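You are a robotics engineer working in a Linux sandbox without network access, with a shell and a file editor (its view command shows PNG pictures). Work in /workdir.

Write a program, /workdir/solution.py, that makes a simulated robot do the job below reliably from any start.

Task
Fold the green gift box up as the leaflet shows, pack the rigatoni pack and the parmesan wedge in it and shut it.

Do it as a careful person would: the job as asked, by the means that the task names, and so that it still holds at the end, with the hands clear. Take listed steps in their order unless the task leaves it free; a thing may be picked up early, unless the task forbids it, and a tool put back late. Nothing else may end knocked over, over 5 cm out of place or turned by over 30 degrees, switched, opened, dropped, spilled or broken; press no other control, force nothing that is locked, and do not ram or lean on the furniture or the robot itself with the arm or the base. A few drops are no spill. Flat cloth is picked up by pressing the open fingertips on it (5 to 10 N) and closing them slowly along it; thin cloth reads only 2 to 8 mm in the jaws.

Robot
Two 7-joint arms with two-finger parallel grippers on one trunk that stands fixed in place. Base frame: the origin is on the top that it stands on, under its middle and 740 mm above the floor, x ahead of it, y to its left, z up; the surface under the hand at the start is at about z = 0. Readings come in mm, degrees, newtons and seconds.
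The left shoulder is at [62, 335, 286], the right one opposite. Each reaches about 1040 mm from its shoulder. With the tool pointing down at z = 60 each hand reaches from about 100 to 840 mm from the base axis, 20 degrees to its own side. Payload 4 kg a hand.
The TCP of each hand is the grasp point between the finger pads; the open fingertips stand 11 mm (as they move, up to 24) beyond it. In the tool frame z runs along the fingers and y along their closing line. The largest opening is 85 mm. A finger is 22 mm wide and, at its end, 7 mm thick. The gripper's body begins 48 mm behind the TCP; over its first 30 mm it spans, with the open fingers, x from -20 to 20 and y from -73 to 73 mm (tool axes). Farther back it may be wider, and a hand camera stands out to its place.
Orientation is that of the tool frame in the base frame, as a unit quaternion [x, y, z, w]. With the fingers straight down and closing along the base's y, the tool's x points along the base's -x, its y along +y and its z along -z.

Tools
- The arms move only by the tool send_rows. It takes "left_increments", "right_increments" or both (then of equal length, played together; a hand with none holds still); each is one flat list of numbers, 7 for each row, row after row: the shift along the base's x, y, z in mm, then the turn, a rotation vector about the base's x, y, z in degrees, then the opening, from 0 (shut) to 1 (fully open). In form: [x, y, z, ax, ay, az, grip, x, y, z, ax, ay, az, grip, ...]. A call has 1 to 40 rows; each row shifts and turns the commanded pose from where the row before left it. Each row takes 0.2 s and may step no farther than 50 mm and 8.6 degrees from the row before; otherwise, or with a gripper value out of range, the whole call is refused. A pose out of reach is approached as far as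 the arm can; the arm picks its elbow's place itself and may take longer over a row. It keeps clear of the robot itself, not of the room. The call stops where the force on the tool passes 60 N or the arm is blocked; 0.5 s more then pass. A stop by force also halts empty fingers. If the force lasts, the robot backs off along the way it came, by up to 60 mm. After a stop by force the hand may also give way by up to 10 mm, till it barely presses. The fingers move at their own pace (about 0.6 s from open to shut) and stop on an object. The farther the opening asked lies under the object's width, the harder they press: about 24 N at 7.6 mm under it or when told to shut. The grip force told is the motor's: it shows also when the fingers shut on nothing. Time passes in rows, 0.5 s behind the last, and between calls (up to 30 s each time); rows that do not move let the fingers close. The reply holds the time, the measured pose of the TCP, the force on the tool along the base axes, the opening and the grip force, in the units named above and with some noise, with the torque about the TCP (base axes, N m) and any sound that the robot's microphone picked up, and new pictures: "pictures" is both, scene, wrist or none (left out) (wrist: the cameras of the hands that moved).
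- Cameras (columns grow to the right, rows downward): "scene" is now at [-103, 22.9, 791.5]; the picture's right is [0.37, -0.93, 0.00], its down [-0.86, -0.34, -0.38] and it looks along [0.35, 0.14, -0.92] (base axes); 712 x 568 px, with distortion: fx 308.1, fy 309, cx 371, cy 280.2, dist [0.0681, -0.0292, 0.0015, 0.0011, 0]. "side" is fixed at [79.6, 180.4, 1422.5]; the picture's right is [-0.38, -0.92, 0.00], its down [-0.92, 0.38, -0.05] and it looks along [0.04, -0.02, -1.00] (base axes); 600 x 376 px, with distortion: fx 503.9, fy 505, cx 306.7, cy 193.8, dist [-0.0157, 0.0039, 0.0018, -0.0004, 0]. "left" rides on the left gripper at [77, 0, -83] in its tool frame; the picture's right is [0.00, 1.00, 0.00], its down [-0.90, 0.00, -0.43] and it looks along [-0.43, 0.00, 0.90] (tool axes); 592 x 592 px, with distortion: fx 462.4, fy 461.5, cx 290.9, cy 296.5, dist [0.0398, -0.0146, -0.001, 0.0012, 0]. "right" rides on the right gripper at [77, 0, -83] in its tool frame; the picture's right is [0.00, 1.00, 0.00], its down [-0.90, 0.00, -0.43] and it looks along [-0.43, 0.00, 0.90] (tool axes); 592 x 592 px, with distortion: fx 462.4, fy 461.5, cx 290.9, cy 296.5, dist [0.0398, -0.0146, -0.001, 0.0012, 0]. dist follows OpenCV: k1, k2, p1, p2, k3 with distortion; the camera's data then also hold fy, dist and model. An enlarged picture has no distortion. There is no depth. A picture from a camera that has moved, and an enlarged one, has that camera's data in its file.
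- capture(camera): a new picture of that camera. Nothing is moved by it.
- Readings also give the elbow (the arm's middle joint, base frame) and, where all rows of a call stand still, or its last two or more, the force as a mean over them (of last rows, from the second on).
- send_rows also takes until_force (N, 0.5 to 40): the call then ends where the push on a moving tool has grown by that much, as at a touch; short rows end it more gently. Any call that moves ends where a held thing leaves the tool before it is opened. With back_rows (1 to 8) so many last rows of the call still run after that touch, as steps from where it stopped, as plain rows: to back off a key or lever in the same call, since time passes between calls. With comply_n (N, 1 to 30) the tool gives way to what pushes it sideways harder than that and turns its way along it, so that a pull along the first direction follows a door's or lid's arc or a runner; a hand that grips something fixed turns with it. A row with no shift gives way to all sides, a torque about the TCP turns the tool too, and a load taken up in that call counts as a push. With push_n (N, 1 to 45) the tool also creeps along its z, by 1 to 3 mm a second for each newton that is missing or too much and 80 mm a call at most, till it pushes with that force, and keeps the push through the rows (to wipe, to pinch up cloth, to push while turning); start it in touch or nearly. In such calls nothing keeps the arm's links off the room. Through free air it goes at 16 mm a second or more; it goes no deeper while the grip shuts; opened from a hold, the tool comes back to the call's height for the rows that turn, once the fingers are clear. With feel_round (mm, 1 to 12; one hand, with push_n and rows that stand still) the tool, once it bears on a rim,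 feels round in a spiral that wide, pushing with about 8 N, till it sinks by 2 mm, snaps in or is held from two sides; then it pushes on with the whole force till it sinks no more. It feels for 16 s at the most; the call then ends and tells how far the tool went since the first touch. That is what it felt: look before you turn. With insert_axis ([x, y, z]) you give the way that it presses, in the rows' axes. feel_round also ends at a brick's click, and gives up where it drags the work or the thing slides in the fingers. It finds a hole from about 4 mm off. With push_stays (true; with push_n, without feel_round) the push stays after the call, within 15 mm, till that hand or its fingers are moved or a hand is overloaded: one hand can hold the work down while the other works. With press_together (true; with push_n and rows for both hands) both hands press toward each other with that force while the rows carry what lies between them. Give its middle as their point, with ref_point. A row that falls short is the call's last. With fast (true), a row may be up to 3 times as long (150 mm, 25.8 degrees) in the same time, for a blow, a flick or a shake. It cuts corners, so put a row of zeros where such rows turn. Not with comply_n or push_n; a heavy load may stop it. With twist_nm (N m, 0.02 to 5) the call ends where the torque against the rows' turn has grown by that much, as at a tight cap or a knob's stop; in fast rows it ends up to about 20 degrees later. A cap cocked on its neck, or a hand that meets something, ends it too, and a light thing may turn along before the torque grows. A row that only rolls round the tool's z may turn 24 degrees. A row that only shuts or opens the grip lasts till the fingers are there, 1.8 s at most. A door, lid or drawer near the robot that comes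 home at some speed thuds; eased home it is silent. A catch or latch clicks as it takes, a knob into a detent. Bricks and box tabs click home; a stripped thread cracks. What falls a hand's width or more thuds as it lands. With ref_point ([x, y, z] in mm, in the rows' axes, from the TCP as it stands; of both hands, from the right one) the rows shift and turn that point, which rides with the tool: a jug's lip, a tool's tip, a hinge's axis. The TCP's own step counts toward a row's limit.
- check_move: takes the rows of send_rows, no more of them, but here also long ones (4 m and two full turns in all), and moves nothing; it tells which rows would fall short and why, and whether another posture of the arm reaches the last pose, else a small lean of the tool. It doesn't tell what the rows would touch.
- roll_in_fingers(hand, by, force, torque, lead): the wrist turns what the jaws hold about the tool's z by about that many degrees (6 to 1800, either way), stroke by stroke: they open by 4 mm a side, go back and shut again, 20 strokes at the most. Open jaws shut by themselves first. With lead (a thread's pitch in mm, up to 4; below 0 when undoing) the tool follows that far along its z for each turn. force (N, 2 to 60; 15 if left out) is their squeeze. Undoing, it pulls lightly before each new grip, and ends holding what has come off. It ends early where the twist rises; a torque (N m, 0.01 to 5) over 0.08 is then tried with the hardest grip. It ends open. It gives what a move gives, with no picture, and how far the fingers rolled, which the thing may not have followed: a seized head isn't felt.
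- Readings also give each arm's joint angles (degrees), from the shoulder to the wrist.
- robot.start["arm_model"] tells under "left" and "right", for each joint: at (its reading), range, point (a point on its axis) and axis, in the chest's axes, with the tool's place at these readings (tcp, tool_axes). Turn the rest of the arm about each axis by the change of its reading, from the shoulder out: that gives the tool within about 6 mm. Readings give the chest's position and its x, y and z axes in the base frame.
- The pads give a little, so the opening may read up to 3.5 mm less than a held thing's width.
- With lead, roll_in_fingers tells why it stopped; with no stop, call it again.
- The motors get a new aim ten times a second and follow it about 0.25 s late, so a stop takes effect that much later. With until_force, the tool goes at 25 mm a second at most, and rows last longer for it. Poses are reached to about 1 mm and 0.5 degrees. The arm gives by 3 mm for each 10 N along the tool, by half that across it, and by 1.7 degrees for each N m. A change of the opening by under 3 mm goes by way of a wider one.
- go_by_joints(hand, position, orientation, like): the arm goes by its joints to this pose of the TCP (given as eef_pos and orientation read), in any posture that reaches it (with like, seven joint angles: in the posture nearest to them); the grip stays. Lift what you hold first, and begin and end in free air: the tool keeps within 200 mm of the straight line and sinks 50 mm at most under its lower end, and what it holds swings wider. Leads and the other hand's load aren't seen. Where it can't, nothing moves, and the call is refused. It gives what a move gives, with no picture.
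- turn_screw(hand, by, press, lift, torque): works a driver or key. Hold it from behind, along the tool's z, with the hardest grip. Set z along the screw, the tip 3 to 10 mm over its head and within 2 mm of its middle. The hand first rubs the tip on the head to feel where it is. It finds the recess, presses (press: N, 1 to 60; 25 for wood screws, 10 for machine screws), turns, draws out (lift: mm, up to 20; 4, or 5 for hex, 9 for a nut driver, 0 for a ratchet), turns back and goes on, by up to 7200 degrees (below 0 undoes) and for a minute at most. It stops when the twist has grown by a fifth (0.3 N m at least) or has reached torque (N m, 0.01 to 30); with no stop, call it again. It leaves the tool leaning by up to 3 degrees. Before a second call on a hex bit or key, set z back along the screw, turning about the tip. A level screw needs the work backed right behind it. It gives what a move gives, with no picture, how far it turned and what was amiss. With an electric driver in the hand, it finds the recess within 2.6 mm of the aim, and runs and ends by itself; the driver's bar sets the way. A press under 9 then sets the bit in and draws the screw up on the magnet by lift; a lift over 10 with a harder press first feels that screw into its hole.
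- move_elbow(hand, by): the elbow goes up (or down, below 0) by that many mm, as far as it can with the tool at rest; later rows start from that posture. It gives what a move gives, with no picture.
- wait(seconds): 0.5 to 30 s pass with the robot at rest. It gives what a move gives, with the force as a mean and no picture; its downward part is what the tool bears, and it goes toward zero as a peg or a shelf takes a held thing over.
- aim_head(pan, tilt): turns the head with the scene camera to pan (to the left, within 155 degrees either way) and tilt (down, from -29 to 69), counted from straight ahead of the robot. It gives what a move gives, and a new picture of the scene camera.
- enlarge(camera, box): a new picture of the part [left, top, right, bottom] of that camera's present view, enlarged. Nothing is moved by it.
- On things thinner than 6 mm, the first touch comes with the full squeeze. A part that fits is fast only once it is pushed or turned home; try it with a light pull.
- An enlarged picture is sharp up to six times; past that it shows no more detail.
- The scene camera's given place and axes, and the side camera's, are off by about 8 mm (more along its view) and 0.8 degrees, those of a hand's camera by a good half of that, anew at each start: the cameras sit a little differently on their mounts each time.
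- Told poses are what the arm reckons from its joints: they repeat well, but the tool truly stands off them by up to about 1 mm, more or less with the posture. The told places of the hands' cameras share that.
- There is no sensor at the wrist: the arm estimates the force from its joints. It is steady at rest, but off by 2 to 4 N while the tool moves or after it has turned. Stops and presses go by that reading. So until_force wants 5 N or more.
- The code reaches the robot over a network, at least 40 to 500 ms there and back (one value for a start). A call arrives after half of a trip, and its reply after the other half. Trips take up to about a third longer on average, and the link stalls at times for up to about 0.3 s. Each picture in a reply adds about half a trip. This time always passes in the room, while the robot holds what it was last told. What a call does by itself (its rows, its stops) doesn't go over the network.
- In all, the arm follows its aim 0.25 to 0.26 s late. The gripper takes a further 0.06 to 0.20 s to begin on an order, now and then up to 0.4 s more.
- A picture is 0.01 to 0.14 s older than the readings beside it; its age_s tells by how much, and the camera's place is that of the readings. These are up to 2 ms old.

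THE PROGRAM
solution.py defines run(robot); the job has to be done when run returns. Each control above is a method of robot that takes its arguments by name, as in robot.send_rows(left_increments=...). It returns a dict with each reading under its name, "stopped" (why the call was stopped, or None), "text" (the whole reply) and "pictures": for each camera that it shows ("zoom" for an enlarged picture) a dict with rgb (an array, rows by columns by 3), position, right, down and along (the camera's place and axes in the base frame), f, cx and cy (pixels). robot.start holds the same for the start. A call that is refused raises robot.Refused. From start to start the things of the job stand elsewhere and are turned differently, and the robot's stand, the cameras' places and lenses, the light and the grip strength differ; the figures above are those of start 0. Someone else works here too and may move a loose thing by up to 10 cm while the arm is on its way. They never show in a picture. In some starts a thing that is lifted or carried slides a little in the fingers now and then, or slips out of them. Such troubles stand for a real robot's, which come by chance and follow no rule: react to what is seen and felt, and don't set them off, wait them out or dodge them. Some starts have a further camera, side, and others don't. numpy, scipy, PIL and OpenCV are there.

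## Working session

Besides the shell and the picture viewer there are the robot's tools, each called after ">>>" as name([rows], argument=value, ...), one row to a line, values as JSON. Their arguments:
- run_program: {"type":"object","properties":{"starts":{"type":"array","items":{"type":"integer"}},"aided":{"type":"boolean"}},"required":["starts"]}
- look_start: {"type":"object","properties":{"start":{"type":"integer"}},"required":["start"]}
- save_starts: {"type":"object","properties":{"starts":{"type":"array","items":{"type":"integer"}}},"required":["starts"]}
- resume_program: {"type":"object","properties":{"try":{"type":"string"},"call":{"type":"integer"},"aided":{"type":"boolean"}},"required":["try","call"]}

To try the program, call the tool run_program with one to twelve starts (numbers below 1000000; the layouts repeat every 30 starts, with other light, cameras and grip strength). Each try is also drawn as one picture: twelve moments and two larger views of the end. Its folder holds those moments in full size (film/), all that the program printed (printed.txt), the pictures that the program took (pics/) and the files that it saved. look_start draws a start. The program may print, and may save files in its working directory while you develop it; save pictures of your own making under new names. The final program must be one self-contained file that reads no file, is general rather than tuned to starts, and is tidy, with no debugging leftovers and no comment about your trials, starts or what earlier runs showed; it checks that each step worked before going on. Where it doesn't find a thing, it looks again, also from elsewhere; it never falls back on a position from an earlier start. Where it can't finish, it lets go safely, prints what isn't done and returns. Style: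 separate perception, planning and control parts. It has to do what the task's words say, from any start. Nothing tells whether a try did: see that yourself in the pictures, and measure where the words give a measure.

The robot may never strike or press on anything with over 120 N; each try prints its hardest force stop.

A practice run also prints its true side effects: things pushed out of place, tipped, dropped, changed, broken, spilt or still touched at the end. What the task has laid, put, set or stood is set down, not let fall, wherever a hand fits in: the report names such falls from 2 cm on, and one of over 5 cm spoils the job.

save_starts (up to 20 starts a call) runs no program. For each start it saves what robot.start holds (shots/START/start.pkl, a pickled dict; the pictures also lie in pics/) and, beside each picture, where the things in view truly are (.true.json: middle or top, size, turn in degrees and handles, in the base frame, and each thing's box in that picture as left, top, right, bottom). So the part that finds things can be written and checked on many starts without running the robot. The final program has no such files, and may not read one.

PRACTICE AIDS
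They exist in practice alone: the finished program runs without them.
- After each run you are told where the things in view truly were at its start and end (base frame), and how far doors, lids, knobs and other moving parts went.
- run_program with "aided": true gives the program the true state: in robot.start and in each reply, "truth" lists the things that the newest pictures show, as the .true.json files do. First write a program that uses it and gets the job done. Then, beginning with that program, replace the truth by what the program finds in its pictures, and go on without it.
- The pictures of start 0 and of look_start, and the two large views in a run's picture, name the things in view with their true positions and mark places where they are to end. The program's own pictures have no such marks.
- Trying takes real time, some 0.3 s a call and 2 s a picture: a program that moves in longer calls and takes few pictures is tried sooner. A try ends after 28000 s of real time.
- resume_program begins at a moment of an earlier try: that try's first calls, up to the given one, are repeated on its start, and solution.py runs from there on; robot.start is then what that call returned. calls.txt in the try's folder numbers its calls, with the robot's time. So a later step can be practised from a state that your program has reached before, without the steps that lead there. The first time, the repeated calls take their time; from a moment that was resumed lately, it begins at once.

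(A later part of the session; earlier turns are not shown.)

```bash
cd /workdir && cat src/job.py
```

```text
# ---------------------------------------------------------------------------------------------
# The job: stages, each of which looks, acts and checks
# ---------------------------------------------------------------------------------------------
# A stage's `states` are the folds that it may leave behind when it breaks off.
Stage = namedtuple("Stage", "name method arguments states", defaults=((), ({},)))
ATTEMPTS = 6
SHUT = 175.0
# The y of the box while a side wall is rolled. The arm can lean out there without its elbow passing the table's side.
ROLLING_PLACE = {RIGHT: 60.0, LEFT: -98.0}


def states(creases, *rows):
    return [dict(zip(creases, row)) for row in rows]


class Job:
    def __init__(self, robot):
        self.hands, self.eyes = Hands(robot), Eyes(robot)
        self.troubles = Trouble, robot.Refused
        self.box = self.view = self.foot = None
        self.worker = LEFT

    def stages(self):
        """The stages in the leaflet's order."""
        yield Stage("find the blank", self.survey)
        for side, food in zip((LEFT, RIGHT), FOODS):
            yield Stage(f"take the {food.name} out of the blank's way", self.clear_way, (side, food))
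        yield Stage("slide the blank to the middle", self.place_blank)
        for side, food in zip((LEFT, RIGHT), FOODS):
            yield Stage(f"put the {food.name} aside", self.park, (side, food))
        yield Stage("fold the back wall", self.back_wall, (), states(
            ("back", "lid", "tuck"), (0, 0, 5), (0, 0, 57), (15, 8, 40), (35, 5, 15), (60, -5, 5), (84, -20, 5)))
        yield Stage("fold the front wall", self.front_wall, (), states(("front",), (5,), (40,), (85,)))
        for side in (-self.worker, self.worker):
            yield Stage(f"fold the {HAND[side]} ears", self.ears, (side,))
        yield Stage("stand the walls upright", self.walls_upright, (RIGHT,))
        for side in (RIGHT, LEFT):
            yield Stage(f"roll the {HAND[side]} wall", self.side_wall, (side,), states(
                [f"{HAND[side]} {panel}" for panel in ("outer", "strip", "inner")],
                (0, 0, 0), (0, 6, 22), (25, 12, 25), (45, 15, 35), (50, 30, 65), (90, 80, 100)))
        for side, food in zip((LEFT, RIGHT), FOODS):
            yield Stage(f"pack the {food.name}", self.pack, (side, food))
        for side in (RIGHT, LEFT):
            yield Stage(f"fold the {HAND[side]} wing", self.wing, (side,), states(("lid",), (-16,)))
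        yield Stage("shut the lid", self.shut, (), states(
            ("lid", "tuck"), (-15, 15), (-15, 50), (15, 50), (45, 50), (85, 90)))

    def attempt(self, stage):
        """Runs a stage, again after letting go and looking if it breaks off. Tells whether it was done."""
        for again in range(ATTEMPTS):
            try:
                if again:
                    self.recover(stage)
                stage.method(*stage.arguments)
                return True
            except self.troubles as trouble:
                print(f"{stage.name}: {trouble}")
                show(self.hands, f'TROUBLE {trouble}', q=True)  # dev
        return False

    def recover(self, stage):
        let_go(self.hands)
        if self.box:
            guesses = [self.box.folded(folds) for folds in stage.states]
            self.box, self.view = self.search("box", lambda: self.eyes.box(guesses, list(stage.states[0])))

    def leave(self):
        with suppress(*self.troubles):
            let_go(self.hands)

    def search(self, name, see):
        """What `see` finds with the hands aside or, failing that, with the hands and their cameras elsewhere."""
        stand_aside(self.hands)
        found = see()
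        for poses in lookouts():
            if found:
                break
            self.hands.move(poses)
            found = see()
            stand_aside(self.hands)
        if not found:
            raise Trouble(f"the {name} is not to be seen")
        return found

    def look(self, expected=None, creases=()):
        seen = self.eyes.box([self.box.folded(expected or {})], creases)
        if not seen:
            raise Trouble("the box is not to be seen")
        self.box, self.view = seen

    def step_back_and_look(self, expected=None, creases=()):
        stand_by(self.hands, {LEFT: None, RIGHT: None})
        self.look(expected, creases)

    def look_while_held(self):
        """Makes sure that the holding hand found the box where it was seen before."""
        before = self.box
        self.look()
        if self.box.distance(before) > 10.0 or abs(self.box.yaw - before.yaw) > 5.0:
            raise Trouble("the box has moved")

    def raised(self, panel):
        """How far a panel is folded, by its cut edge in the last picture; 0 where that does not stand up."""
        box, share = scan_rims(self.view, self.box, {panel: np.arange(24.0, 131.0, 2.0)})
        log('  RIM', panel, box.folds[panel], round(share, 2))  # dev
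        if share < 0.25:
            return 0.0
        self.box = box
        return box.folds[panel]

    def survey(self):
        self.box, self.view = self.search("blank", lambda: self.eyes.box_anywhere([Box(0.0, 0.0, 0.0)], (), 180.0))
        self.find_leaflet()

    def find_leaflet(self):
        self.foot = self.search("leaflet", lambda: self.eyes.leaflet_foot(self.box))

    def find(self, side, food):
        return self.search(food.name, lambda: self.eyes.food(food, (HAND[side], "scene", HAND[-side])))

    def fetch(self, side, food, spot, goals, most_lean):
        """Closes in on the food, looking again on the way, and carries it to a goal. Returns the last pose."""
        backs, facing = [130.0, 45.0], None
        for _ in range(9):
            path = plan_carry(side, food, spot, goals, most_lean, self.foot, facing)
            if path is None:
                break
            if abs(path[0][5] - self.hands.aim[side][5]) > 20.0:
                backs = [130.0, 45.0]
            if not backs:
                carry_food(self.hands, side, food, path)
                return path[-1]
            come_over(self.hands, side, withdrawn(with_gap(path[0], FULL_GAP), backs.pop(0)))
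            seen, facing = self.eyes.food(food, [HAND[side]], near=spot), path[0][5]
            if not seen:
                break
            if seen.distance(spot) > 5.0:
                backs = [130.0, 45.0] if seen.distance(spot) > 25.0 else [45.0]
            spot = seen
        raise Trouble(f"the {food.name} could not be closed in on")

    def packable(self, side, food, spot):
        goals = beside_box(side, Frame(self.station_x(85.0), 0.0, 0.0))
        return plan_carry(side, food, spot, goals, 20.0, self.foot) is not None

    def put_aside(self, side, food, lies_well, shift):
        """Moves the food aside, clear of a blank that slides by `shift`, till it lies well. Returns where it lies."""
        for _ in range(4):
            spot = self.find(side, food)
            if lies_well(spot):
                return spot
            goals = {goal: cost for goal, cost in parking_spots(side, self.foot).items()
                     if room_to_blank(food, goal, self.box, shift) > 25.0}
            set_down(self.hands, side, self.fetch(side, food, spot, goals, 50.0), FULL_GAP)
        raise Trouble(f"the {food.name} is still in the way")

    def clear_way(self, side, food):
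        def lies_well(spot):
            room_now = room_to_blank(food, spot, self.box, np.zeros(2))
            return room_to_blank(food, spot, self.box, shift) > min(25.0, room_now - 3.0)

        shift = blank_shift(self.box, self.foot)
        self.put_aside(side, food, lies_well, shift)

    def park(self, side, food):
        """Leaves the food clear of the folding, where it can be picked up for packing."""
        def lies_well(spot):
            return not in_the_way(food, spot) and self.packable(side, food, spot)

        return self.put_aside(side, food, lies_well, np.zeros(2))

    def station_x(self, room):
        """Where the box stands for a step that needs so much room between its middle and the leaflet."""
        return min(300.0, self.foot - room)

    def slide(self, shift_of, u):
        """Rubs over the blank at `u` till the shift that it still needs is small."""
        for _ in range(9):
            stand_aside(self.hands)
            self.look()
            shift = shift_of(self.box)
            if -10.0 < shift[0] < 18.0 and abs(shift[1]) < 24.0:
                return
            shift *= min(1.0, 100.0 / np.linalg.norm(shift))
            drag_blank(self.hands, self.box, shift, u)
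            self.box = self.box.moved_to(self.box.x + shift[0], self.box.y + shift[1], self.box.yaw)
        raise Trouble("the blank does not follow the fingers")

    def slide_to_middle(self, y=0.0):
        """Leaves room for a hand between the flat blank's tuck flap and the leaflet."""
        self.slide(lambda box: blank_shift(box, self.foot) + [0.0, y], LID_HINGE + 48.0)

    def place_blank(self):
        self.slide_to_middle()
        views = []
        for poses in calibration_poses(self.box):
            self.hands.move(poses)
            views += [self.eyes.view(name) for name in HAND.values()]
        stand_aside(self.hands)
        self.box = self.eyes.calibrate(self.box, views)
        self.find_leaflet()
        self.worker = LEFT if self.box.yaw > 0.0 else RIGHT

    def back_wall(self):
        hands, side = self.hands, self.worker
        x, y = min(self.foot, 430.0) - 255.0, side * 85.0
        if lid_angle(self.box) + self.box.folds["tuck"] < 40.0:
            self.box = self.box.folded({"back": 0.0, "lid": 0.0})
            too_near = arm_reach(-side, lid_hold_pose(self.box, -side)) < SHORTEST_REACH
            if too_near or (np.abs(blank_shift(self.box, self.foot)) > [35.0, 80.0]).any():
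                self.slide_to_middle(side * 50.0)
            hold_lid_down(hands, self.box, -side)
            self.look_while_held()
            stand_up_tuck(hands, self.box, side)
        else:
            if lid_angle(self.box) > 15.0:
                self.slide(lambda box: np.array([x - box.x, y - box.y]), -15.0)
            stand_by(hands, {side: -90.0, -side: 90.0})
        take_by_tuck(hands, self.box, side)
        self.box = self.box.moved_to(x, y, 0.0)
        there = lid_pose(self.box, side, self.box.folds["back"], self.box.folds["lid"])
        hands.move({side: shifted(there, z=1.8)}, step=10, turn=2)
        self.look({"tuck": 90.0 - lid_angle(self.box)})
        fold_back(hands, self.box.moved_to(x, self.box.y, self.box.yaw), side)
        self.box = self.box.moved_to(self.station_x(85.0), side * 55.0, 0.0)
        carry_by_lid(hands, self.box, side)
        self.step_back_and_look({"back": 85.0, "lid": -19.0, "tuck": 6.0} | both("back ear", -13.0),
                                ("back", "lid", "tuck"))
        if self.box.folds["back"] < 74.0:
            raise Trouble("the back wall does not stand")

    def front_wall(self):
        hands, side = self.hands, self.worker
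        hold_floor_from_behind(hands, self.box, -side)
        fold_front(hands, self.box, side)
        hands.move({-side: withdrawn(hands.aim[-side], 100.0)})
        self.step_back_and_look({"front": 88.0} | both("front ear", -14.0), ("back", "lid"))
        if self.raised("front") < 74.0:
            raise Trouble("the front wall does not stand")

    def bring(self, x, y):
        """Slides the box by its front wall to this place, square to the robot."""
        for _ in range(3):
            if abs(self.box.x - x) < 8.0 and abs(self.box.y - y) < 12.0 and abs(self.box.yaw) < 3.5:
                return
            goal = self.box.moved_to(x, y, 0.0)
            shift_by_front(self.hands, self.box, goal, LEFT if y + self.box.y < 0.0 else RIGHT)
            self.box = goal
            self.step_back_and_look(creases=("lid",))
            self.raised("front")
        raise Trouble("the box does not follow the fingers")

    def hold_for_ears(self, side, facing):
        self.bring(max(270.0, self.station_x(116.0)), -side * 55.0)
        stand_by(self.hands, {side: facing, -side: -180.0})
        hold = self.box.pose(0.0, -side * HALF_WIDTH, 0.0, facing=side * 180.0, gap=FULL_GAP)
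        hold_down(self.hands, -side, hold, 9.0)
        self.look_while_held()

    def ears(self, side):
        ears = {-1: f"{HAND[side]} front ear", 1: f"{HAND[side]} back ear"}
        todo = [wall for wall, ear in ears.items() if self.raised(ear) < 76.0]
        self.hold_for_ears(side, 90.0)
        if 1 in todo:
            bend_back_ear(self.hands, self.box, side)
        stand_by(self.hands, {side: -180.0})
        for wall in todo:
            fold_ear(self.hands, self.box, side, wall)
        self.hands.move({-side: at_height(self.hands.aim[-side], 100.0)})
        self.step_back_and_look({ear: 87.0 for ear in ears.values()}, ("back", "lid"))
        self.raised("front")
        if min(self.raised(ear) for ear in ears.values()) < 72.0:
            raise Trouble("an ear does not stay across the box")

    def walls_upright(self, side):
        self.hold_for_ears(side, -180.0)
        for wall in (-1, 1):
            stand_wall_upright(self.hands, self.box, side, wall)
        self.hands.move({-side: at_height(self.hands.aim[-side], 100.0)})
        self.step_back_and_look({"back": 85.0, "front": 88.0}, ("back", "lid"))
        if min(self.raised("front"), self.box.folds["back"]) < 79.0:
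            raise Trouble("the walls still lean out")

    def side_wall(self, side):
        hands, name = self.hands, HAND[side]
        if hands.clicks and self.box.folds[f"{name} outer"] > 75.0:
            return
        hands.clicks = 0
        self.bring(self.station_x(75.0), ROLLING_PLACE[side])
        stand_by(hands, {side: -90.0, -side: 90.0})
        hold = self.box.pose(-2.0, -side * 42.0, 0.0, lean_v=-side * 10.0, facing=-side * 90.0, gap=10.0)
        hold_down(hands, -side, hold, 8.0)
        self.look_while_held()
        roll_side(hands, self.box, side)
        draw_back_upright(hands, self.box, -side)
        press_tabs(hands, self.box, side)
        hands.move({-side: [tuck_end_hook(self.box, -side, 10.0, above) for above in (-14.0, 35.0)]}, step=15)
        hands.go_by_joints(side, station(side, -90.0))
        if not hands.clicks:
            raise Trouble("the tabs did not click home")
        rolled = {f"{name} outer": 90.0, f"{name} strip": 80.0, f"{name} inner": 100.0, "back": 89.0}
        self.step_back_and_look(rolled, ("lid",))

    def pack(self, side, food):
        if food_in_box(self.view, food, self.box):
            return
        self.bring(self.station_x(85.0), 0.0)
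        spot = self.find(side, food)
        if not self.packable(side, food, spot):
            spot = self.park(side, food)
        self.fetch(side, food, spot, beside_box(side, self.box), 20.0)
        self.look()
        lower_into_box(self.hands, side, food, self.box)
        self.step_back_and_look(creases=("lid",))
        if not food_in_box(self.view, food, self.box):
            raise Trouble(f"the {food.name} is not to be seen in the box")

    def wing(self, side):
        hands, wing = self.hands, f"{HAND[side]} wing"
        self.bring(self.station_x(85.0), 0.0)
        stand_by(hands, {-side: 90.0, side: -180.0})
        pinch_tuck(hands, self.box, -side, 90.0)
        self.look({"lid": -8.0})
        self.box = lid_held_at(self.box, hands.measured(-side))
        fold_wing(hands, self.box, side)
        let_go_of_tuck(hands, -side)
        self.step_back_and_look({wing: 95.0, "lid": -15.0}, ("lid",))
        if self.raised(wing) < 84.0:
            raise Trouble("the wing does not stay across the lid")

    def hold_for_lid(self, side, facing):
        stand_by(self.hands, {side: facing, -side: 90.0})
        hold_wall_top(self.hands, self.box, -side)
        self.look_while_held()

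    def look_at_lid(self):
        """Finds how the lid and its tuck flap stand, from the side, and then the box from above."""
        if self.hands.aim[LEFT][2] < 100.0:
            self.hands.move({LEFT: withdrawn(self.hands.aim[LEFT], 100.0)})
        stand_by(self.hands, {LEFT: 90.0, RIGHT: None})
        self.hands.move({LEFT: profile_pose(self.box, LEFT), RIGHT: shifted(self.hands.aim[RIGHT], y=-100.0)})
        self.box = self.eyes.lid(self.box, HAND[LEFT])
        self.step_back_and_look()

    def ready_lid(self):
        """Leaves the lid leaning back, with its tuck flap bent forward."""
        hands = self.hands
        if lid_angle(self.box) > 95.0:
            self.hold_for_lid(RIGHT, -170.0)
            push_lid_back(hands, self.box, RIGHT)
            self.look_at_lid()
        self.bring(self.station_x(85.0), 0.0)
        self.hold_for_lid(RIGHT, -90.0)
        pinch_tuck(hands, self.box, RIGHT, -90.0)
        crease_tuck(hands, self.box, RIGHT)
        self.look_at_lid()
        if self.box.folds["tuck"] < 35.0:
            raise Trouble("the tuck flap does not stay bent")

    def shut(self):
        hands = self.hands
        self.look_at_lid()
        if lid_angle(self.box) >= SHUT or tucked_in(self.box):
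            self.hold_for_lid(RIGHT, -90.0)
            hands.move({RIGHT: withdrawn(hook_pose(self.box, RIGHT, self.box.folds["lid"], 14.0, 44.0, 30.0), 40.0)})
        else:
            self.ready_lid()
            self.hold_for_lid(RIGHT, -90.0)
            steer_tuck_in(hands, self.box, RIGHT)
        press_lid(hands, self.box, RIGHT)
        self.look_at_lid()
        if lid_angle(self.box) < SHUT:
            raise Trouble("the lid is not shut")


def run(robot):
    job = Job(robot)
    for stage in job.stages():
        if not job.attempt(stage):
            print(f"Not done: {stage.name}, and what comes after it.")
            break
    else:
        print("The box is folded, packed and shut.")
    job.leave()
```

```bash
cd /workdir && cat src/steps.py
```

```text
# ---------------------------------------------------------------------------------------------
# The steps of the job
# ---------------------------------------------------------------------------------------------
def stand_by(hands, facings):
    """Brings the hands {side: facing as for the left hand, or None to keep it} to their stations."""
    hands.move({side: np.append(station(side, 0.0)[:5], hands.aim[side][5:]) for side in facings})
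    for side, facing in facings.items():
        if facing is not None and (abs(hands.aim[side][5] - side * facing) > 1.0 or hands.astray(side)):
            try:
                hands.go_by_joints(side, station(side, facing))
            except hands.robot.Refused:
                for turn in (-60.0, facing):
                    hands.go_by_joints(side, station(side, turn))


def stand_aside(hands, sides=(LEFT, RIGHT)):
    """Takes the hands out of the middle, with their cameras on the sides of the table."""
    for side in sides:
        if abs(hands.aim[side][5]) > 45.0 or hands.astray(side):
            stand_by(hands, {side: 0.0})
    hands.move({side: station(side, 0.0, aside=True) for side in sides})


def let_go(hands):
    """Opens what the fingers pinch and draws both hands up out of the work."""
    for side in HAND:
        if side * hands.read(side, "elbow")[1] > WIDEST_ELBOW:
            hands.raise_elbow(side)
        pose = hands.measured(side)
        if pose[2] < 200.0:
            pose = opened(pose, min(FULL_GAP, pose[6] + 14.0))
            back = withdrawn(pose, 70.0)
            hands.move({side: [pose, pose, back, at_height(back, max(215.0, pose[2] + 70.0))]}, step=20)
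    for side in HAND:
        if hands.astray(side):
            with suppress(hands.robot.Refused):
                hands.go_by_joints(side, station(side, -60.0))
    stand_by(hands, {LEFT: None, RIGHT: None})


def come_over(hands, side, pose):
    """Brings a hand to a pose above the table; for a large turn it goes by its station."""
    if abs(pose[5] - hands.aim[side][5]) > 50.0:
        stand_by(hands, {side: side * (pose[5] - azimuth(side, pose) + azimuth(side, station(side, 0.0)))})
    hands.move({side: [at_height(pose, max(pose[2], min(hands.aim[side][2], 170.0))), pose]})


def grip_food(hands, side, food, pose):
    hands.move({side: with_gap(pose, FULL_GAP)}, until_force=12.0)
    hands.move({side: [with_gap(pose, 0.0)] * 4})
    show(hands, f'grip {food.name}', [side], q=True)  # dev
    if not food.widths[0] < hands.width(side) < food.widths[1]:
        raise Trouble(f"the {food.name} is not between the fingers")


def set_down(hands, side, pose, gap):
    hands.move({side: [shifted(pose, z=12.0), pose]}, step=8, carrying=True)
    hands.move({side: [opened(pose, gap)] * 3})
    hands.move({side: withdrawn(opened(pose, gap), 110.0)}, step=25)


def carry_food(hands, side, food, path):
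    """Grips the food at the first pose of the path and carries it close over the table to the last."""
    grip_food(hands, side, food, path[0])
    hands.move({side: shifted(path[0], z=16.0)}, step=8, carrying=True)
    for leg in (path[1:5], path[5:]):
        hands.raise_elbow(side)
        hands.move({side: [shifted(pose, z=16.0) for pose in leg]}, step=25, turn=6, carrying=True)
    show(hands, 'carried', [side], q=True)  # dev


def lower_into_box(hands, side, food, box):
    """Lifts the food that is held beside the box over its wall and sets it down inside."""
    beside = shifted(hands.aim[side], z=-16.0)
    inside = np.concatenate([box.placed([1.0, 0.0]), [beside[2] + food.packed_height - food.grip_height], beside[3:]])
    try:
        hands.move({side: [shifted(beside, z=80.0), at_height(inside, beside[2] + 80.0)]}, step=25, carrying=True)
        hands.move({side: shifted(inside, z=12.0)}, until_force=8.0, carrying=True)
    except Trouble:
        if hands.width(side) > food.widths[0]:
            hands.move({side: [at_height(hands.aim[side], beside[2] + 80.0), shifted(beside, z=80.0)]}, step=25)
            set_down(hands, side, beside, FULL_GAP)
        raise
    show(hands, 'in', [side], q=True)  # dev
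    set_down(hands, side, inside, food.packed_gap)
    hands.move({side: at_height(hands.aim[side], 200.0)})
    hands.go_by_joints(side, station(side, 0.0))


def drag_blank(hands, box, shift, u):
    """Slides the blank under the shut fingers."""
    side, start, end = drag_poses(box, shift, u)
    hands.move({side: [withdrawn(start, 120.0), withdrawn(start, 14.0)]})
    hands.move({side: start}, step=5)
    hands.move({side: end}, step=3)
    show(hands, f'dragged {shift}', [side], q=True)  # dev
    hands.move({side: withdrawn(end, 120.0)})


def press_down(hands, side, pose, via, depth):
    """Sets shut fingers on the card at `pose` and leaves them pressing."""
    hands.move({side: [*via, at_height(pose, 16.0)]})
    hands.move({side: at_height(pose, -depth)}, step=4)


def hold_down(hands, side, pose, depth):
    press_down(hands, side, pose, via=[at_height(pose, 100.0)], depth=depth)
    show(hands, 'hold', [side], q=True)  # dev


def pushed_out(hands, side, box, flap):
    """How far the edge of a flap holds the fingers off their aim."""
    outward = flap_pose(box, flap, side, 1.0, 0.0) - flap_pose(box, flap, side, 0.0, 0.0)
    return float(hands.give(side) @ outward[:3])


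def feel_edge(hands, side, box, flap, length):
    """Finds the table and the edge of a flat flap by touch: (height of the table, length of the flap)."""
    hands.move({side: [flap_pose(box, flap, side, length + 8, up) for up in (5.0, -1.5)]}, step=7)
    table = hands.measured(side)[2] - 0.2
    for out in length - np.array([4.0, 7.0, 10.0]):
        hands.move({side: [at_height(hands.aim[side], table), flap_pose(box, flap, side, out, table)]}, step=4)
        if pushed_out(hands, side, box, flap) > 2.2:  # dry
            return table, out + pushed_out(hands, side, box, flap)
    raise Trouble(f"the edge of the {flap} was not felt")


def lift_edge(hands, side, box, flap, length, angle, squeezes):
    """Lifts a flat flap by friction on its edge, so far that it stays off the table when let go."""
    for squeeze in squeezes:
        table, felt = feel_edge(hands, side, box, flap, length)
        arc = [flap_pose(box, flap, side, out, up + table)
               for out, up in lifting_arc(felt, np.arange(0.0, angle + 1, 4.0), squeeze)]
        hands.move({side: arc[:9]}, step=8)
        held = pushed_out(hands, side, box, flap) > 1.3
        show(hands, f'{flap} table {table:.1f} felt {felt:.1f} held {held}', [side])  # dev
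        if held:
            hands.move({side: arc[9:]}, step=8)
        hands.move({side: flap_pose(box, flap, side, felt + 6, hands.aim[side][2])}, step=12)
        if held:  # dry
            return felt
    raise Trouble(f"the {flap} slipped off the fingers")


def raise_flap(hands, side, box, flap, length):
    """Lifts the front wall or the tuck flap off the table, then gets behind it and stands it up."""
    felt = length - 1.0
    if box.folds[flap] < 9.0:
        felt = lift_edge(hands, side, box, flap, length, 40.0, (6.5, 8.0, 5.5, 9.0, 7.0))
    hands.move({side: flap_pose(box, flap, side, felt + 6, 2.0)}, step=12)
    show(hands, 'let go', [side])  # dev
    angles = range(12, 93, 8)
    arc = [flap_pose(box, flap, side, out, up - np.interp(a, [50, 90], [9, 16]), np.interp(a, [55, 90], [0, 1]))
           for a, (out, up) in zip(angles, lifting_arc(felt, angles, 2.5))]
    hands.move({side: arc}, step=9)
    show(hands, 'again', [side])  # dev


def hold_lid_down(hands, box, side):
    stand_by(hands, {-side: -150.0, side: 90.0})
    hold_down(hands, side, lid_hold_pose(box, side), 8.0)


def stand_up_tuck(hands, box, side):
    """While the other hand holds the lid down: raises the tuck flap so far that it stays up."""
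    above = flap_pose(box, "tuck", side, TUCK + 8, 120.0)
    hands.move({side: [box.pose(TUCK_HINGE + 40, side * 130.0, 200.0, facing=side * -150.0, gap=FULL_GAP), above,
                       at_height(above, 10.0)]})
    raise_flap(hands, side, box, "tuck", TUCK)
    hands.move({side: [flap_pose(box, "tuck", side, *on_flap(40.0, a), aside=1.0) for a in (100, 112)]}, step=8)
    hands.move({side: [flap_pose(box, "tuck", side, *point, aside=1.0) for point in ((10, 45), (25, 75))]}, step=15)
    show(hands, 'tuck up', [side])  # dev


def take_by_tuck(hands, box, side):
    """Pinches the raised tuck flap, as a handle for the whole blank, and takes the other hand off the lid."""
    def pinch(**details):
        return lid_pose(box, side, box.folds["back"], box.folds["lid"], **details)

    other = -side
    hands.move({side: [pinch(depth=-75.0, gap=70.0, du=20.0), pinch(depth=-28.0, gap=70.0, du=15.0)]})
    hands.move({side: [pinch(depth=-28.0, gap=20.0), pinch(gap=16.0), *[pinch()] * 3]}, step=8)
    show(hands, 'pinched')  # dev
    if not 1.0 < hands.width(side) < 7.0:
        raise Trouble("the tuck flap is not between the fingers")
    hands.move({other: [withdrawn(hands.aim[other], 30.0), hand_pose(215.0, other * 105.0, 50.0, facing=other * 60.0)]})


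def guide_lid(hands, box, side, *points):
    """With the lid pinched: leads it through the points (fold of the back wall, fold of the lid, lean of the hand)."""
    hands.move({side: [lid_pose(box, side, *point, depth=11.0) for point in points]}, step=10)
    show(hands, str(points[-1]), [side])  # dev


def bend_lid_back(hands, box, side):
    """With the lid pinched: tips it backward on its crease, so that it pushes the back wall past upright like a strut.
    If the lid buckles the other way instead, it prises the fingers open."""
    for crease in (100, 110, 118):
        guide_lid(hands, box, side, (80, 8, 4), (crease, 6, 90 - crease))
        hands.wait(3)
        guide_lid(hands, box, side, (80, 4, 10), (58, 0, 38))
        guide_lid(hands, box, side, (61, -12, 45), (72, -26, 46))
        guide_lid(hands, box, side, (86, -46, 46))
        guide_lid(hands, box, side, (104, -46, 28), (120, -44, 10), (136, -43, -4))
        if hands.width(side) < 6.5:
            return
        guide_lid(hands, box, side, (105, -20, 0))
    raise Trouble("the lid does not bend back")


def pinch_lid(hands, box, side):
    """With the tuck flap pinched: raises the lid, unless it stands by itself, and slides the fingers down onto it."""
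    if box.folds["lid"] > 20.0:
        angles, depth, du = (box.folds["back"], box.folds["lid"], 90.0 - lid_angle(box)), 18.0, 0.0
    else:
        angles, depth, du = (72, 13), 14.0, -26.0
        rise = [point for point in ((5, 8), (20, 16), (45, 14)) if point[0] > box.folds["back"]]
        hands.move({side: [lid_pose(box, side, *point) for point in (*rise, angles, (*angles, 28), angles)]}, step=20)
    show(hands, 'up', [side])  # dev
    hands.move({side: lid_pose(box, side, *angles, gap=56.0, du=du)}, step=6)
    show(hands, 'open', [side])  # dev
    hands.move({side: lid_pose(box, side, *angles, depth=depth, gap=56.0, du=du)}, step=6)
    show(hands, 'down', [side])  # dev
    hands.move({side: [lid_pose(box, side, *angles, depth=depth, gap=14.0, du=du / 5),
                       *[lid_pose(box, side, *angles, depth=depth)] * 3]}, step=6)
    show(hands, 'deep', [side])  # dev
    if not 1.0 < hands.width(side) < 8.0:
        raise Trouble("the lid is not between the fingers")


def fold_back(hands, box, side):
    """With the tuck flap pinched: creases the back wall well past upright and brings it back."""
    other = -side
    hold = box.pose(35.0, other * 185.0, 0.0, lean_u=6.0, facing=other * 60.0)
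    press_down(hands, other, hold, via=[at_height(hold, 45.0)], depth=5.0)
    pinch_lid(hands, box, side)
    bend_lid_back(hands, box, side)
    guide_lid(hands, box, side, (150, -48, -10), (158, -52, -13))
    hands.wait(15)
    show(hands, 'held', [side])  # dev
    guide_lid(hands, box, side, (140, -44, -6), (120, -32, 2), (104, -22, 8), (90, -12, 12))
    hands.move({other: [at_height(hands.aim[other], 40.0), station(other, 90.0)]})


def carry_by_lid(hands, goal, side):
    """With the lid pinched: slides the box to `goal` and lets go."""
    there = lid_pose(goal, side, 90, -12, 12, depth=11.0)
    hands.move({side: [shifted(hands.aim[side], z=4.0), shifted(there, z=4.0), there]}, step=12)
    show(hands, 'carried', [side])  # dev
    hands.move({side: [with_gap(there, 60.0)] * 2 + [withdrawn(with_gap(there, 60.0), 80.0)]})


def hold_floor_from_behind(hands, box, side):
    """The other hand goes ahead to the front wall's edge; this one then reaches past it and presses on the floor."""
    other = -side
    stand_by(hands, {other: -120.0, side: -150.0})
    above = flap_pose(box, "front", other, WALL + 8, 200.0)
    over_floor = box.pose(-40.0, other * 30.0, 265.0, facing=other * -120.0, gap=FULL_GAP)
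    hands.move({other: [over_floor, above, at_height(above, 10.0)]})
    hold = box.pose(22.0, side * 30.0, 0.0, lean_u=-3.0, lean_v=side * 25.0, facing=other * 168.0)
    beside = box.pose(20.0, side * 200.0, 170.0, facing=other * 150.0)
    press_down(hands, side, hold, via=[beside, withdrawn(hold, 110.0)], depth=11.0)
    show(hands, 'hold', [side], q=True)  # dev


def fold_front(hands, box, side):
    """While the other hand holds the floor down: raises the front wall and creases it well past upright.
    The last pushes are short, so that the crease has time to give."""
    raise_flap(hands, side, box, "front", WALL - 1)
    for leg in ((100, 115, 130), (140,), (148,), (156,)):
        hands.move({side: [flap_pose(box, "front", side, *on_flap(48.0, a), aside=1.0) for a in leg]}, step=7)
        show(hands, str(leg[-1]), [side])  # dev
    hands.wait(15)
    show(hands, 'held', [side])  # dev
    hands.move({side: [*(flap_pose(box, "front", side, *on_flap(48.0, a), aside=1.0) for a in (135, 115, 95, 75)),
                       flap_pose(box, "front", side, 16.0, 90.0, aside=1.0)]}, step=12)


def shift_by_front(hands, box, goal, side):
    """Pinches the front wall and slides the box to `goal`."""
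    def pinch(at, z, gap):
        u = box.spot("front", -HALF_DEPTH - 52.0, 0.0)[0]
        return at.pose(u, side * 42.0, z, lean_v=side * 10.0, facing=side * -90.0, gap=gap)

    stand_by(hands, {side: -90.0, -side: None})
    hands.move({side: [pinch(box, 110.0, 36.0), pinch(box, 46.0, 36.0)],
                -side: shifted(hands.aim[-side], y=-side * 50.0)})
    hands.move({side: [pinch(box, 46.0, 0.0)] * 3})
    if not 1.0 < hands.width(side) < 7.0:
        raise Trouble("the front wall is not between the fingers")
    hands.move({side: [pinch(box, 47.0, 0.0), pinch(goal, 47.0, 0.0), pinch(goal, 46.0, 0.0)]}, step=12)
    hands.move({side: [*[pinch(goal, 46.0, 26.0)] * 2, pinch(goal, 100.0, 26.0)]})


def bend_back_ear(hands, box, side):
    """Reaches under the lid's wing from the side and bends a back ear so far that it stays clear of the wing."""
    start = ear_pose(box, 1, side, FROM_THE_SIDE[0][0], FROM_THE_SIDE)
    entry = shifted(start, 5.0, side * 70.0, 60.0)
    hands.move({side: with_gap(hands.aim[side], 0.0)})
    hands.go_by_joints(side, entry, like=WRIST_TURNED)
    show(hands, 'entry', [side], q=True)  # dev
    hands.move({side: [shifted(start, y=side * 45.0), start]}, step=25)
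    show(hands, 'start', [side], q=True)  # dev
    sweep = [ear_pose(box, 1, side, a, FROM_THE_SIDE) for a in range(-13, 116, 16)]
    hands.move({side: sweep}, step=12, until_force=20.0)
    show(hands, 'bent', [side], q=True)  # dev
    hands.wait(4)
    hands.move({side: [*(ear_pose(box, 1, side, a, FROM_THE_SIDE) for a in (80, 45)), entry]}, step=20)
    show(hands, 'out', [side], q=True)  # dev
    hands.go_by_joints(side, station(side, 90.0))


def fold_ear(hands, box, side, wall):
    """Creases an ear almost flat against its wall, so that it stays across the box."""
    first = EAR_POSTURES[wall][0][0]
    start = ear_pose(box, wall, side, first)
    hands.move({side: [withdrawn(start, 85.0), withdrawn(start, 45.0)]})
    sweep = [ear_pose(box, wall, side, a) for a in (*range(first, 140, 16), 152)]
    hands.move({side: sweep}, step=12, until_force=20.0)
    show(hands, 'ear 152', [side], q=wall > 0)  # dev
    hands.wait(8)
    hands.move({side: [ear_pose(box, wall, side, a) for a in (125, 100, 80, 62)]}, step=15)
    hands.move({side: withdrawn(hands.aim[side], 85.0)})
    show(hands, 'ear free', [side])  # dev


def stand_wall_upright(hands, box, side, wall):
    """Pinches a wall's folded ear and draws the wall a little past upright."""
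    name = "back" if wall > 0 else "front"
    ear = f"{HAND[side]} {name} ear"

    def pinch(angle, gap):
        u, v, z = box.folded({name: angle, ear: 90.0}).spot(ear, wall * (HALF_DEPTH + 32.0), side * (EAR_HINGE + 34.0))
        return box.pose(u, v, z, lean_u=wall * (82.0 - angle), facing=side * -180.0, gap=gap)

    start = pinch(79.0, 40.0)
    hands.move({side: [at_height(start, 100.0), start, *[with_gap(start, 0.0)] * 4]})
    hands.move({side: [pinch(a, 0.0) for a in np.linspace(79.0, 97.0, 5)]}, step=8)
    show(hands, 'pulled', [side])  # dev
    hands.move({side: [*[pinch(97.0, 40.0)] * 3, at_height(pinch(97.0, 40.0), 100.0)]})


def roll_side(hands, box, side):
    """Raises a side wall and rolls its inner wall over the ears. The fingers stay astride of the roll."""
    length = INNER + STRIP / 2
    if max(box.folds[f"{HAND[side]} {panel}"] for panel in ("outer", "inner")) < 12.0:
        above = flap_pose(box, "inner", side, length + 8, 90.0)
        hands.move({side: [above, at_height(above, 10.0)]})
        lift_edge(hands, side, box, "inner", length, 75.0, (5.5, 6.5, 4.5, 7.5, 5.0))
        show(hands, 'I free', [side], q=True)  # dev
    hands.move({side: [straddle_pose(box, side, 240.0, z, 0.0, 0.0, False) for z in (70.0, 12.0)]})
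    sweep = (228, 12, 0, 0), (200, 34, 0, 0), (166, 65, 8, 20), (136, 82, 18, 40), (92, 87, 30, 50), (56, 77, 32, 46)
    hands.move({side: [straddle_pose(box, side, *point, False) for point in sweep]}, step=12)
    show(hands, 'over', [side], q=True)  # dev
    hands.move({side: [straddle_pose(box, side, HALF_WIDTH + CARD / 2, *point, True)
                       for point in ((45, 25, 49), (35, 15, 43), (27, 6, 30))]}, step=6)
    hands.move({side: [roll_pose(box, side, 0.0, 24.0, 8.0, gap) for gap in (14.0, 10.0, 10.0)]}, step=10)
    for _ in range(3):
        show(hands, 'pinch', [side])  # dev
        if hands.width(side) < 14.5:
            break
        new_grip = (24, 27), (24, 27), (22, 27), (23, 18), (25, 14), (28, 10), (28, 10)
        hands.move({side: [roll_pose(box, side, 0.0, z, 8.0, gap) for z, gap in new_grip]}, step=4)
    hands.move({side: roll_pose(box, side, 20.0, 22.0, -35.0, 10.0)}, step=10)
    show(hands, 'astride', [side], q=True)  # dev


def draw_back_upright(hands, box, side):
    """Hooks a finger behind the tuck flap and draws it forward, as a leaning back wall holds its ears too high."""
    over = tuck_end_hook(box, side, 15.0, 35.0)
    hands.move({side: [at_height(hands.aim[side], over[2]), over, tuck_end_hook(box, side, 15.0, -14.0)]})
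    hands.move({side: tuck_end_hook(box.folded({"back": 90.0}), side, -14.0, -20.0)}, step=10)
    show(hands, 'hooked', [side], q=True)  # dev


def press_tabs(hands, box, side):
    """Presses the roll down with the palm till both tabs click home, and lets go of it."""
    presses = (7, 9), (3, 9), (-1, 9), (-1, 4), (-4, 4)
    presses_anew = (20, 9), (20, 3), (3, 9), (-4, 9), (-4, 3), (20, 13), (3, 10), (-6, 7)
    for z, gap in presses + presses_anew:
        hands.move({side: roll_pose(box, side, 20.0, z, -35.0, gap)}, step=4)
        show(hands, f'press {z} {gap}', [side])  # dev
        if hands.clicks >= 2 and z < 0:
            hands.wait(3)
            break
    leaving = (20, 24, -35, 9), (20, 26, -35, 30), (20, 26, -35, 30), (0, 130, -30, 30)
    hands.move({side: [roll_pose(box, side, *point) for point in leaving]}, step=15)
    show(hands, 'left roll', [side], q=True)  # dev


def pinch_tuck(hands, box, side, facing):
    """Takes the tuck flap of the standing box and holds the lid upright with it."""
    lid, upright = box.folds["lid"], 90.0 - box.folds["back"]
    lean = np.clip(102.0 - lid_angle(box) - box.folds["tuck"], -40.0, 12.0)
    start = shifted(tuck_pinch(box, side, facing, lid, lean - 6.0, gap=64.0), x=7.0)
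    hands.move({side: [withdrawn(start, 70.0), start]})
    hands.move({side: [tuck_pinch(box, side, facing, lid + 4.0, lean, gap=gap) for gap in (20, 0, 0, 0)]}, step=10)
    if not 1.0 < hands.width(side) < 7.0:
        raise Trouble("the tuck flap is not between the fingers")
    hands.move({side: [tuck_pinch(box, side, facing, *point, above=4.0)
                       for point in np.linspace((lid + 4.0, lean), (upright, min(lean, 0.0)), 4)]}, step=6)
    show(hands, 'upright', [side], q=True)  # dev


def fold_wing(hands, box, side):
    """While the other hand holds the lid upright: creases a wing almost flat against the lid."""
    start = wing_pose(box, side, -22.0)
    hands.move({side: [withdrawn(start, 70.0), start]})
    hands.move({side: [wing_pose(box, side, angle) for angle in (*range(0, 141, 20), 162)]}, step=12)
    show(hands, '162')  # dev
    hands.wait(10)
    release = [wing_pose(box, side, angle) for angle in (135, 110, 90, 70)]
    hands.move({side: [*release, withdrawn(release[-1], 70.0)]}, step=15)
    show(hands, 'wing free')  # dev


def let_go_of_tuck(hands, side):
    pose = with_gap(hands.aim[side], 64.0)
    hands.move({side: [pose, pose, withdrawn(pose, 75.0)]}, step=20)


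def hold_wall_top(hands, box, side):
    top = wall_top_pose(box, side)
    hands.move({side: [withdrawn(top, 120.0), withdrawn(top, 10.0)]})
    hands.move({side: shifted(top, z=-16.0)}, step=6)
    show(hands, 'wall top', [side], q=True)  # dev


def crease_tuck(hands, box, side):
    """With the tuck flap pinched: tips the lid back and the hand forward, which bends the flap."""
    def poses(*points):
        return [tuck_pinch(box, side, -90.0, 87.0 - box.folds["back"] + lid, lean) for lid, lean in points]

    hands.move({side: poses((-10, -12), (-22, -25), (-34, -40), (-46, -55))}, step=14)
    show(hands, 'crease')  # dev
    hands.wait(4)
    hands.move({side: poses((-34, -45), (-22, -38), (-10, -38))}, step=14)
    let_go_of_tuck(hands, side)
    show(hands, 'creased', [side], q=True)  # dev


def push_lid_back(hands, box, side):
    """Opens a lid that hangs forward, so far and so long that its crease pulls it back again."""
    start = tuck_end_push(box, side, box.folds["lid"], ahead=15.0)
    hands.move({side: [at_height(start, hands.aim[side][2]), start]})
    lids = np.linspace(box.folds["lid"], 36.0 - box.folds["back"], 12)
    hands.move({side: [tuck_end_push(box, side, lid) for lid in lids]}, step=12, until_force=20.0)
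    show(hands, 'pushed back', [side], q=True)  # dev
    hands.wait(15)
    clear = tuck_end_push(box, side, lids[-1], ahead=60.0)
    hands.move({side: [clear, shifted(clear, z=60.0)]}, step=15)


def steer_tuck_in(hands, box, side):
    """Draws the lid down with one finger while the other bends the tuck flap in behind the front wall."""
    start = hook_pose(box, side, box.folds["lid"] - 8.0, 26.0)
    hands.move({side: [withdrawn(start, 85.0), start]})
    show(hands, 'hook start')  # dev
    box = box.folded({"back": 90.0})
    hands.move({side: [hook_pose(box, side, *point) for point in ((-5, 26), (10, 26), (25, 28), (40, 36))]}, step=14)
    show(hands, 'hook', q=True)  # dev
    hands.move({side: hook_pose(box, side, 41, 40, gap=58.0)}, step=8)
    show(hands, 'narrow', [side])  # dev
    bending = (43, 52, 18, 42), (45, 72, 22, 40), (47, 92, 30, 38)
    hands.move({side: [corner_pose(box, side, *point) for point in bending]}, step=6)
    show(hands, 'corner 92', [side])  # dev
    for tuck in (120.0, 130.0):
        for point in ((49, tuck - 6, 38, 36), (52, tuck, 42, 35), (61, tuck, 42, 34), (69, tuck - 8, 44, 32)):
            hands.move({side: corner_pose(box, side, *point)}, step=6)
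            show(hands, f'corner {point}', [side])  # dev
        if hands.give(side)[2] < 5.5:
            break
    else:
        raise Trouble("the tuck flap does not go in")
    for point in ((70, -8, 44, 54), (70, 12, 44, 58), (70, 32, 44, 56), (72, 30, 44, 30)):
        hands.move({side: [hook_pose(box, side, *point)] * 2}, step=6)
        show(hands, f'over {point}', [side])  # dev


def press_lid(hands, box, side):
    """Presses the lid home and holds it there till its crease has eased."""
    box = box.folded({"back": 90.0})
    for lid, lean, gap, z in ((82, 14, 30, 0), (88, 0, 26, 0), (90, 0, 26, -3), (90, 0, 26, -6)):
        hands.move({side: shifted(hook_pose(box, side, lid, lean, on_lid=44.0, gap=gap), z=z)}, step=6)
        show(hands, f'press {lid:.0f}', [side])  # dev
    hands.wait(15)
    hands.move({side: shifted(hands.aim[side], z=20.0)}, step=5)
    show(hands, 'off', [side])  # dev
    hands.move({side: shifted(hands.aim[side], z=80.0)})
```

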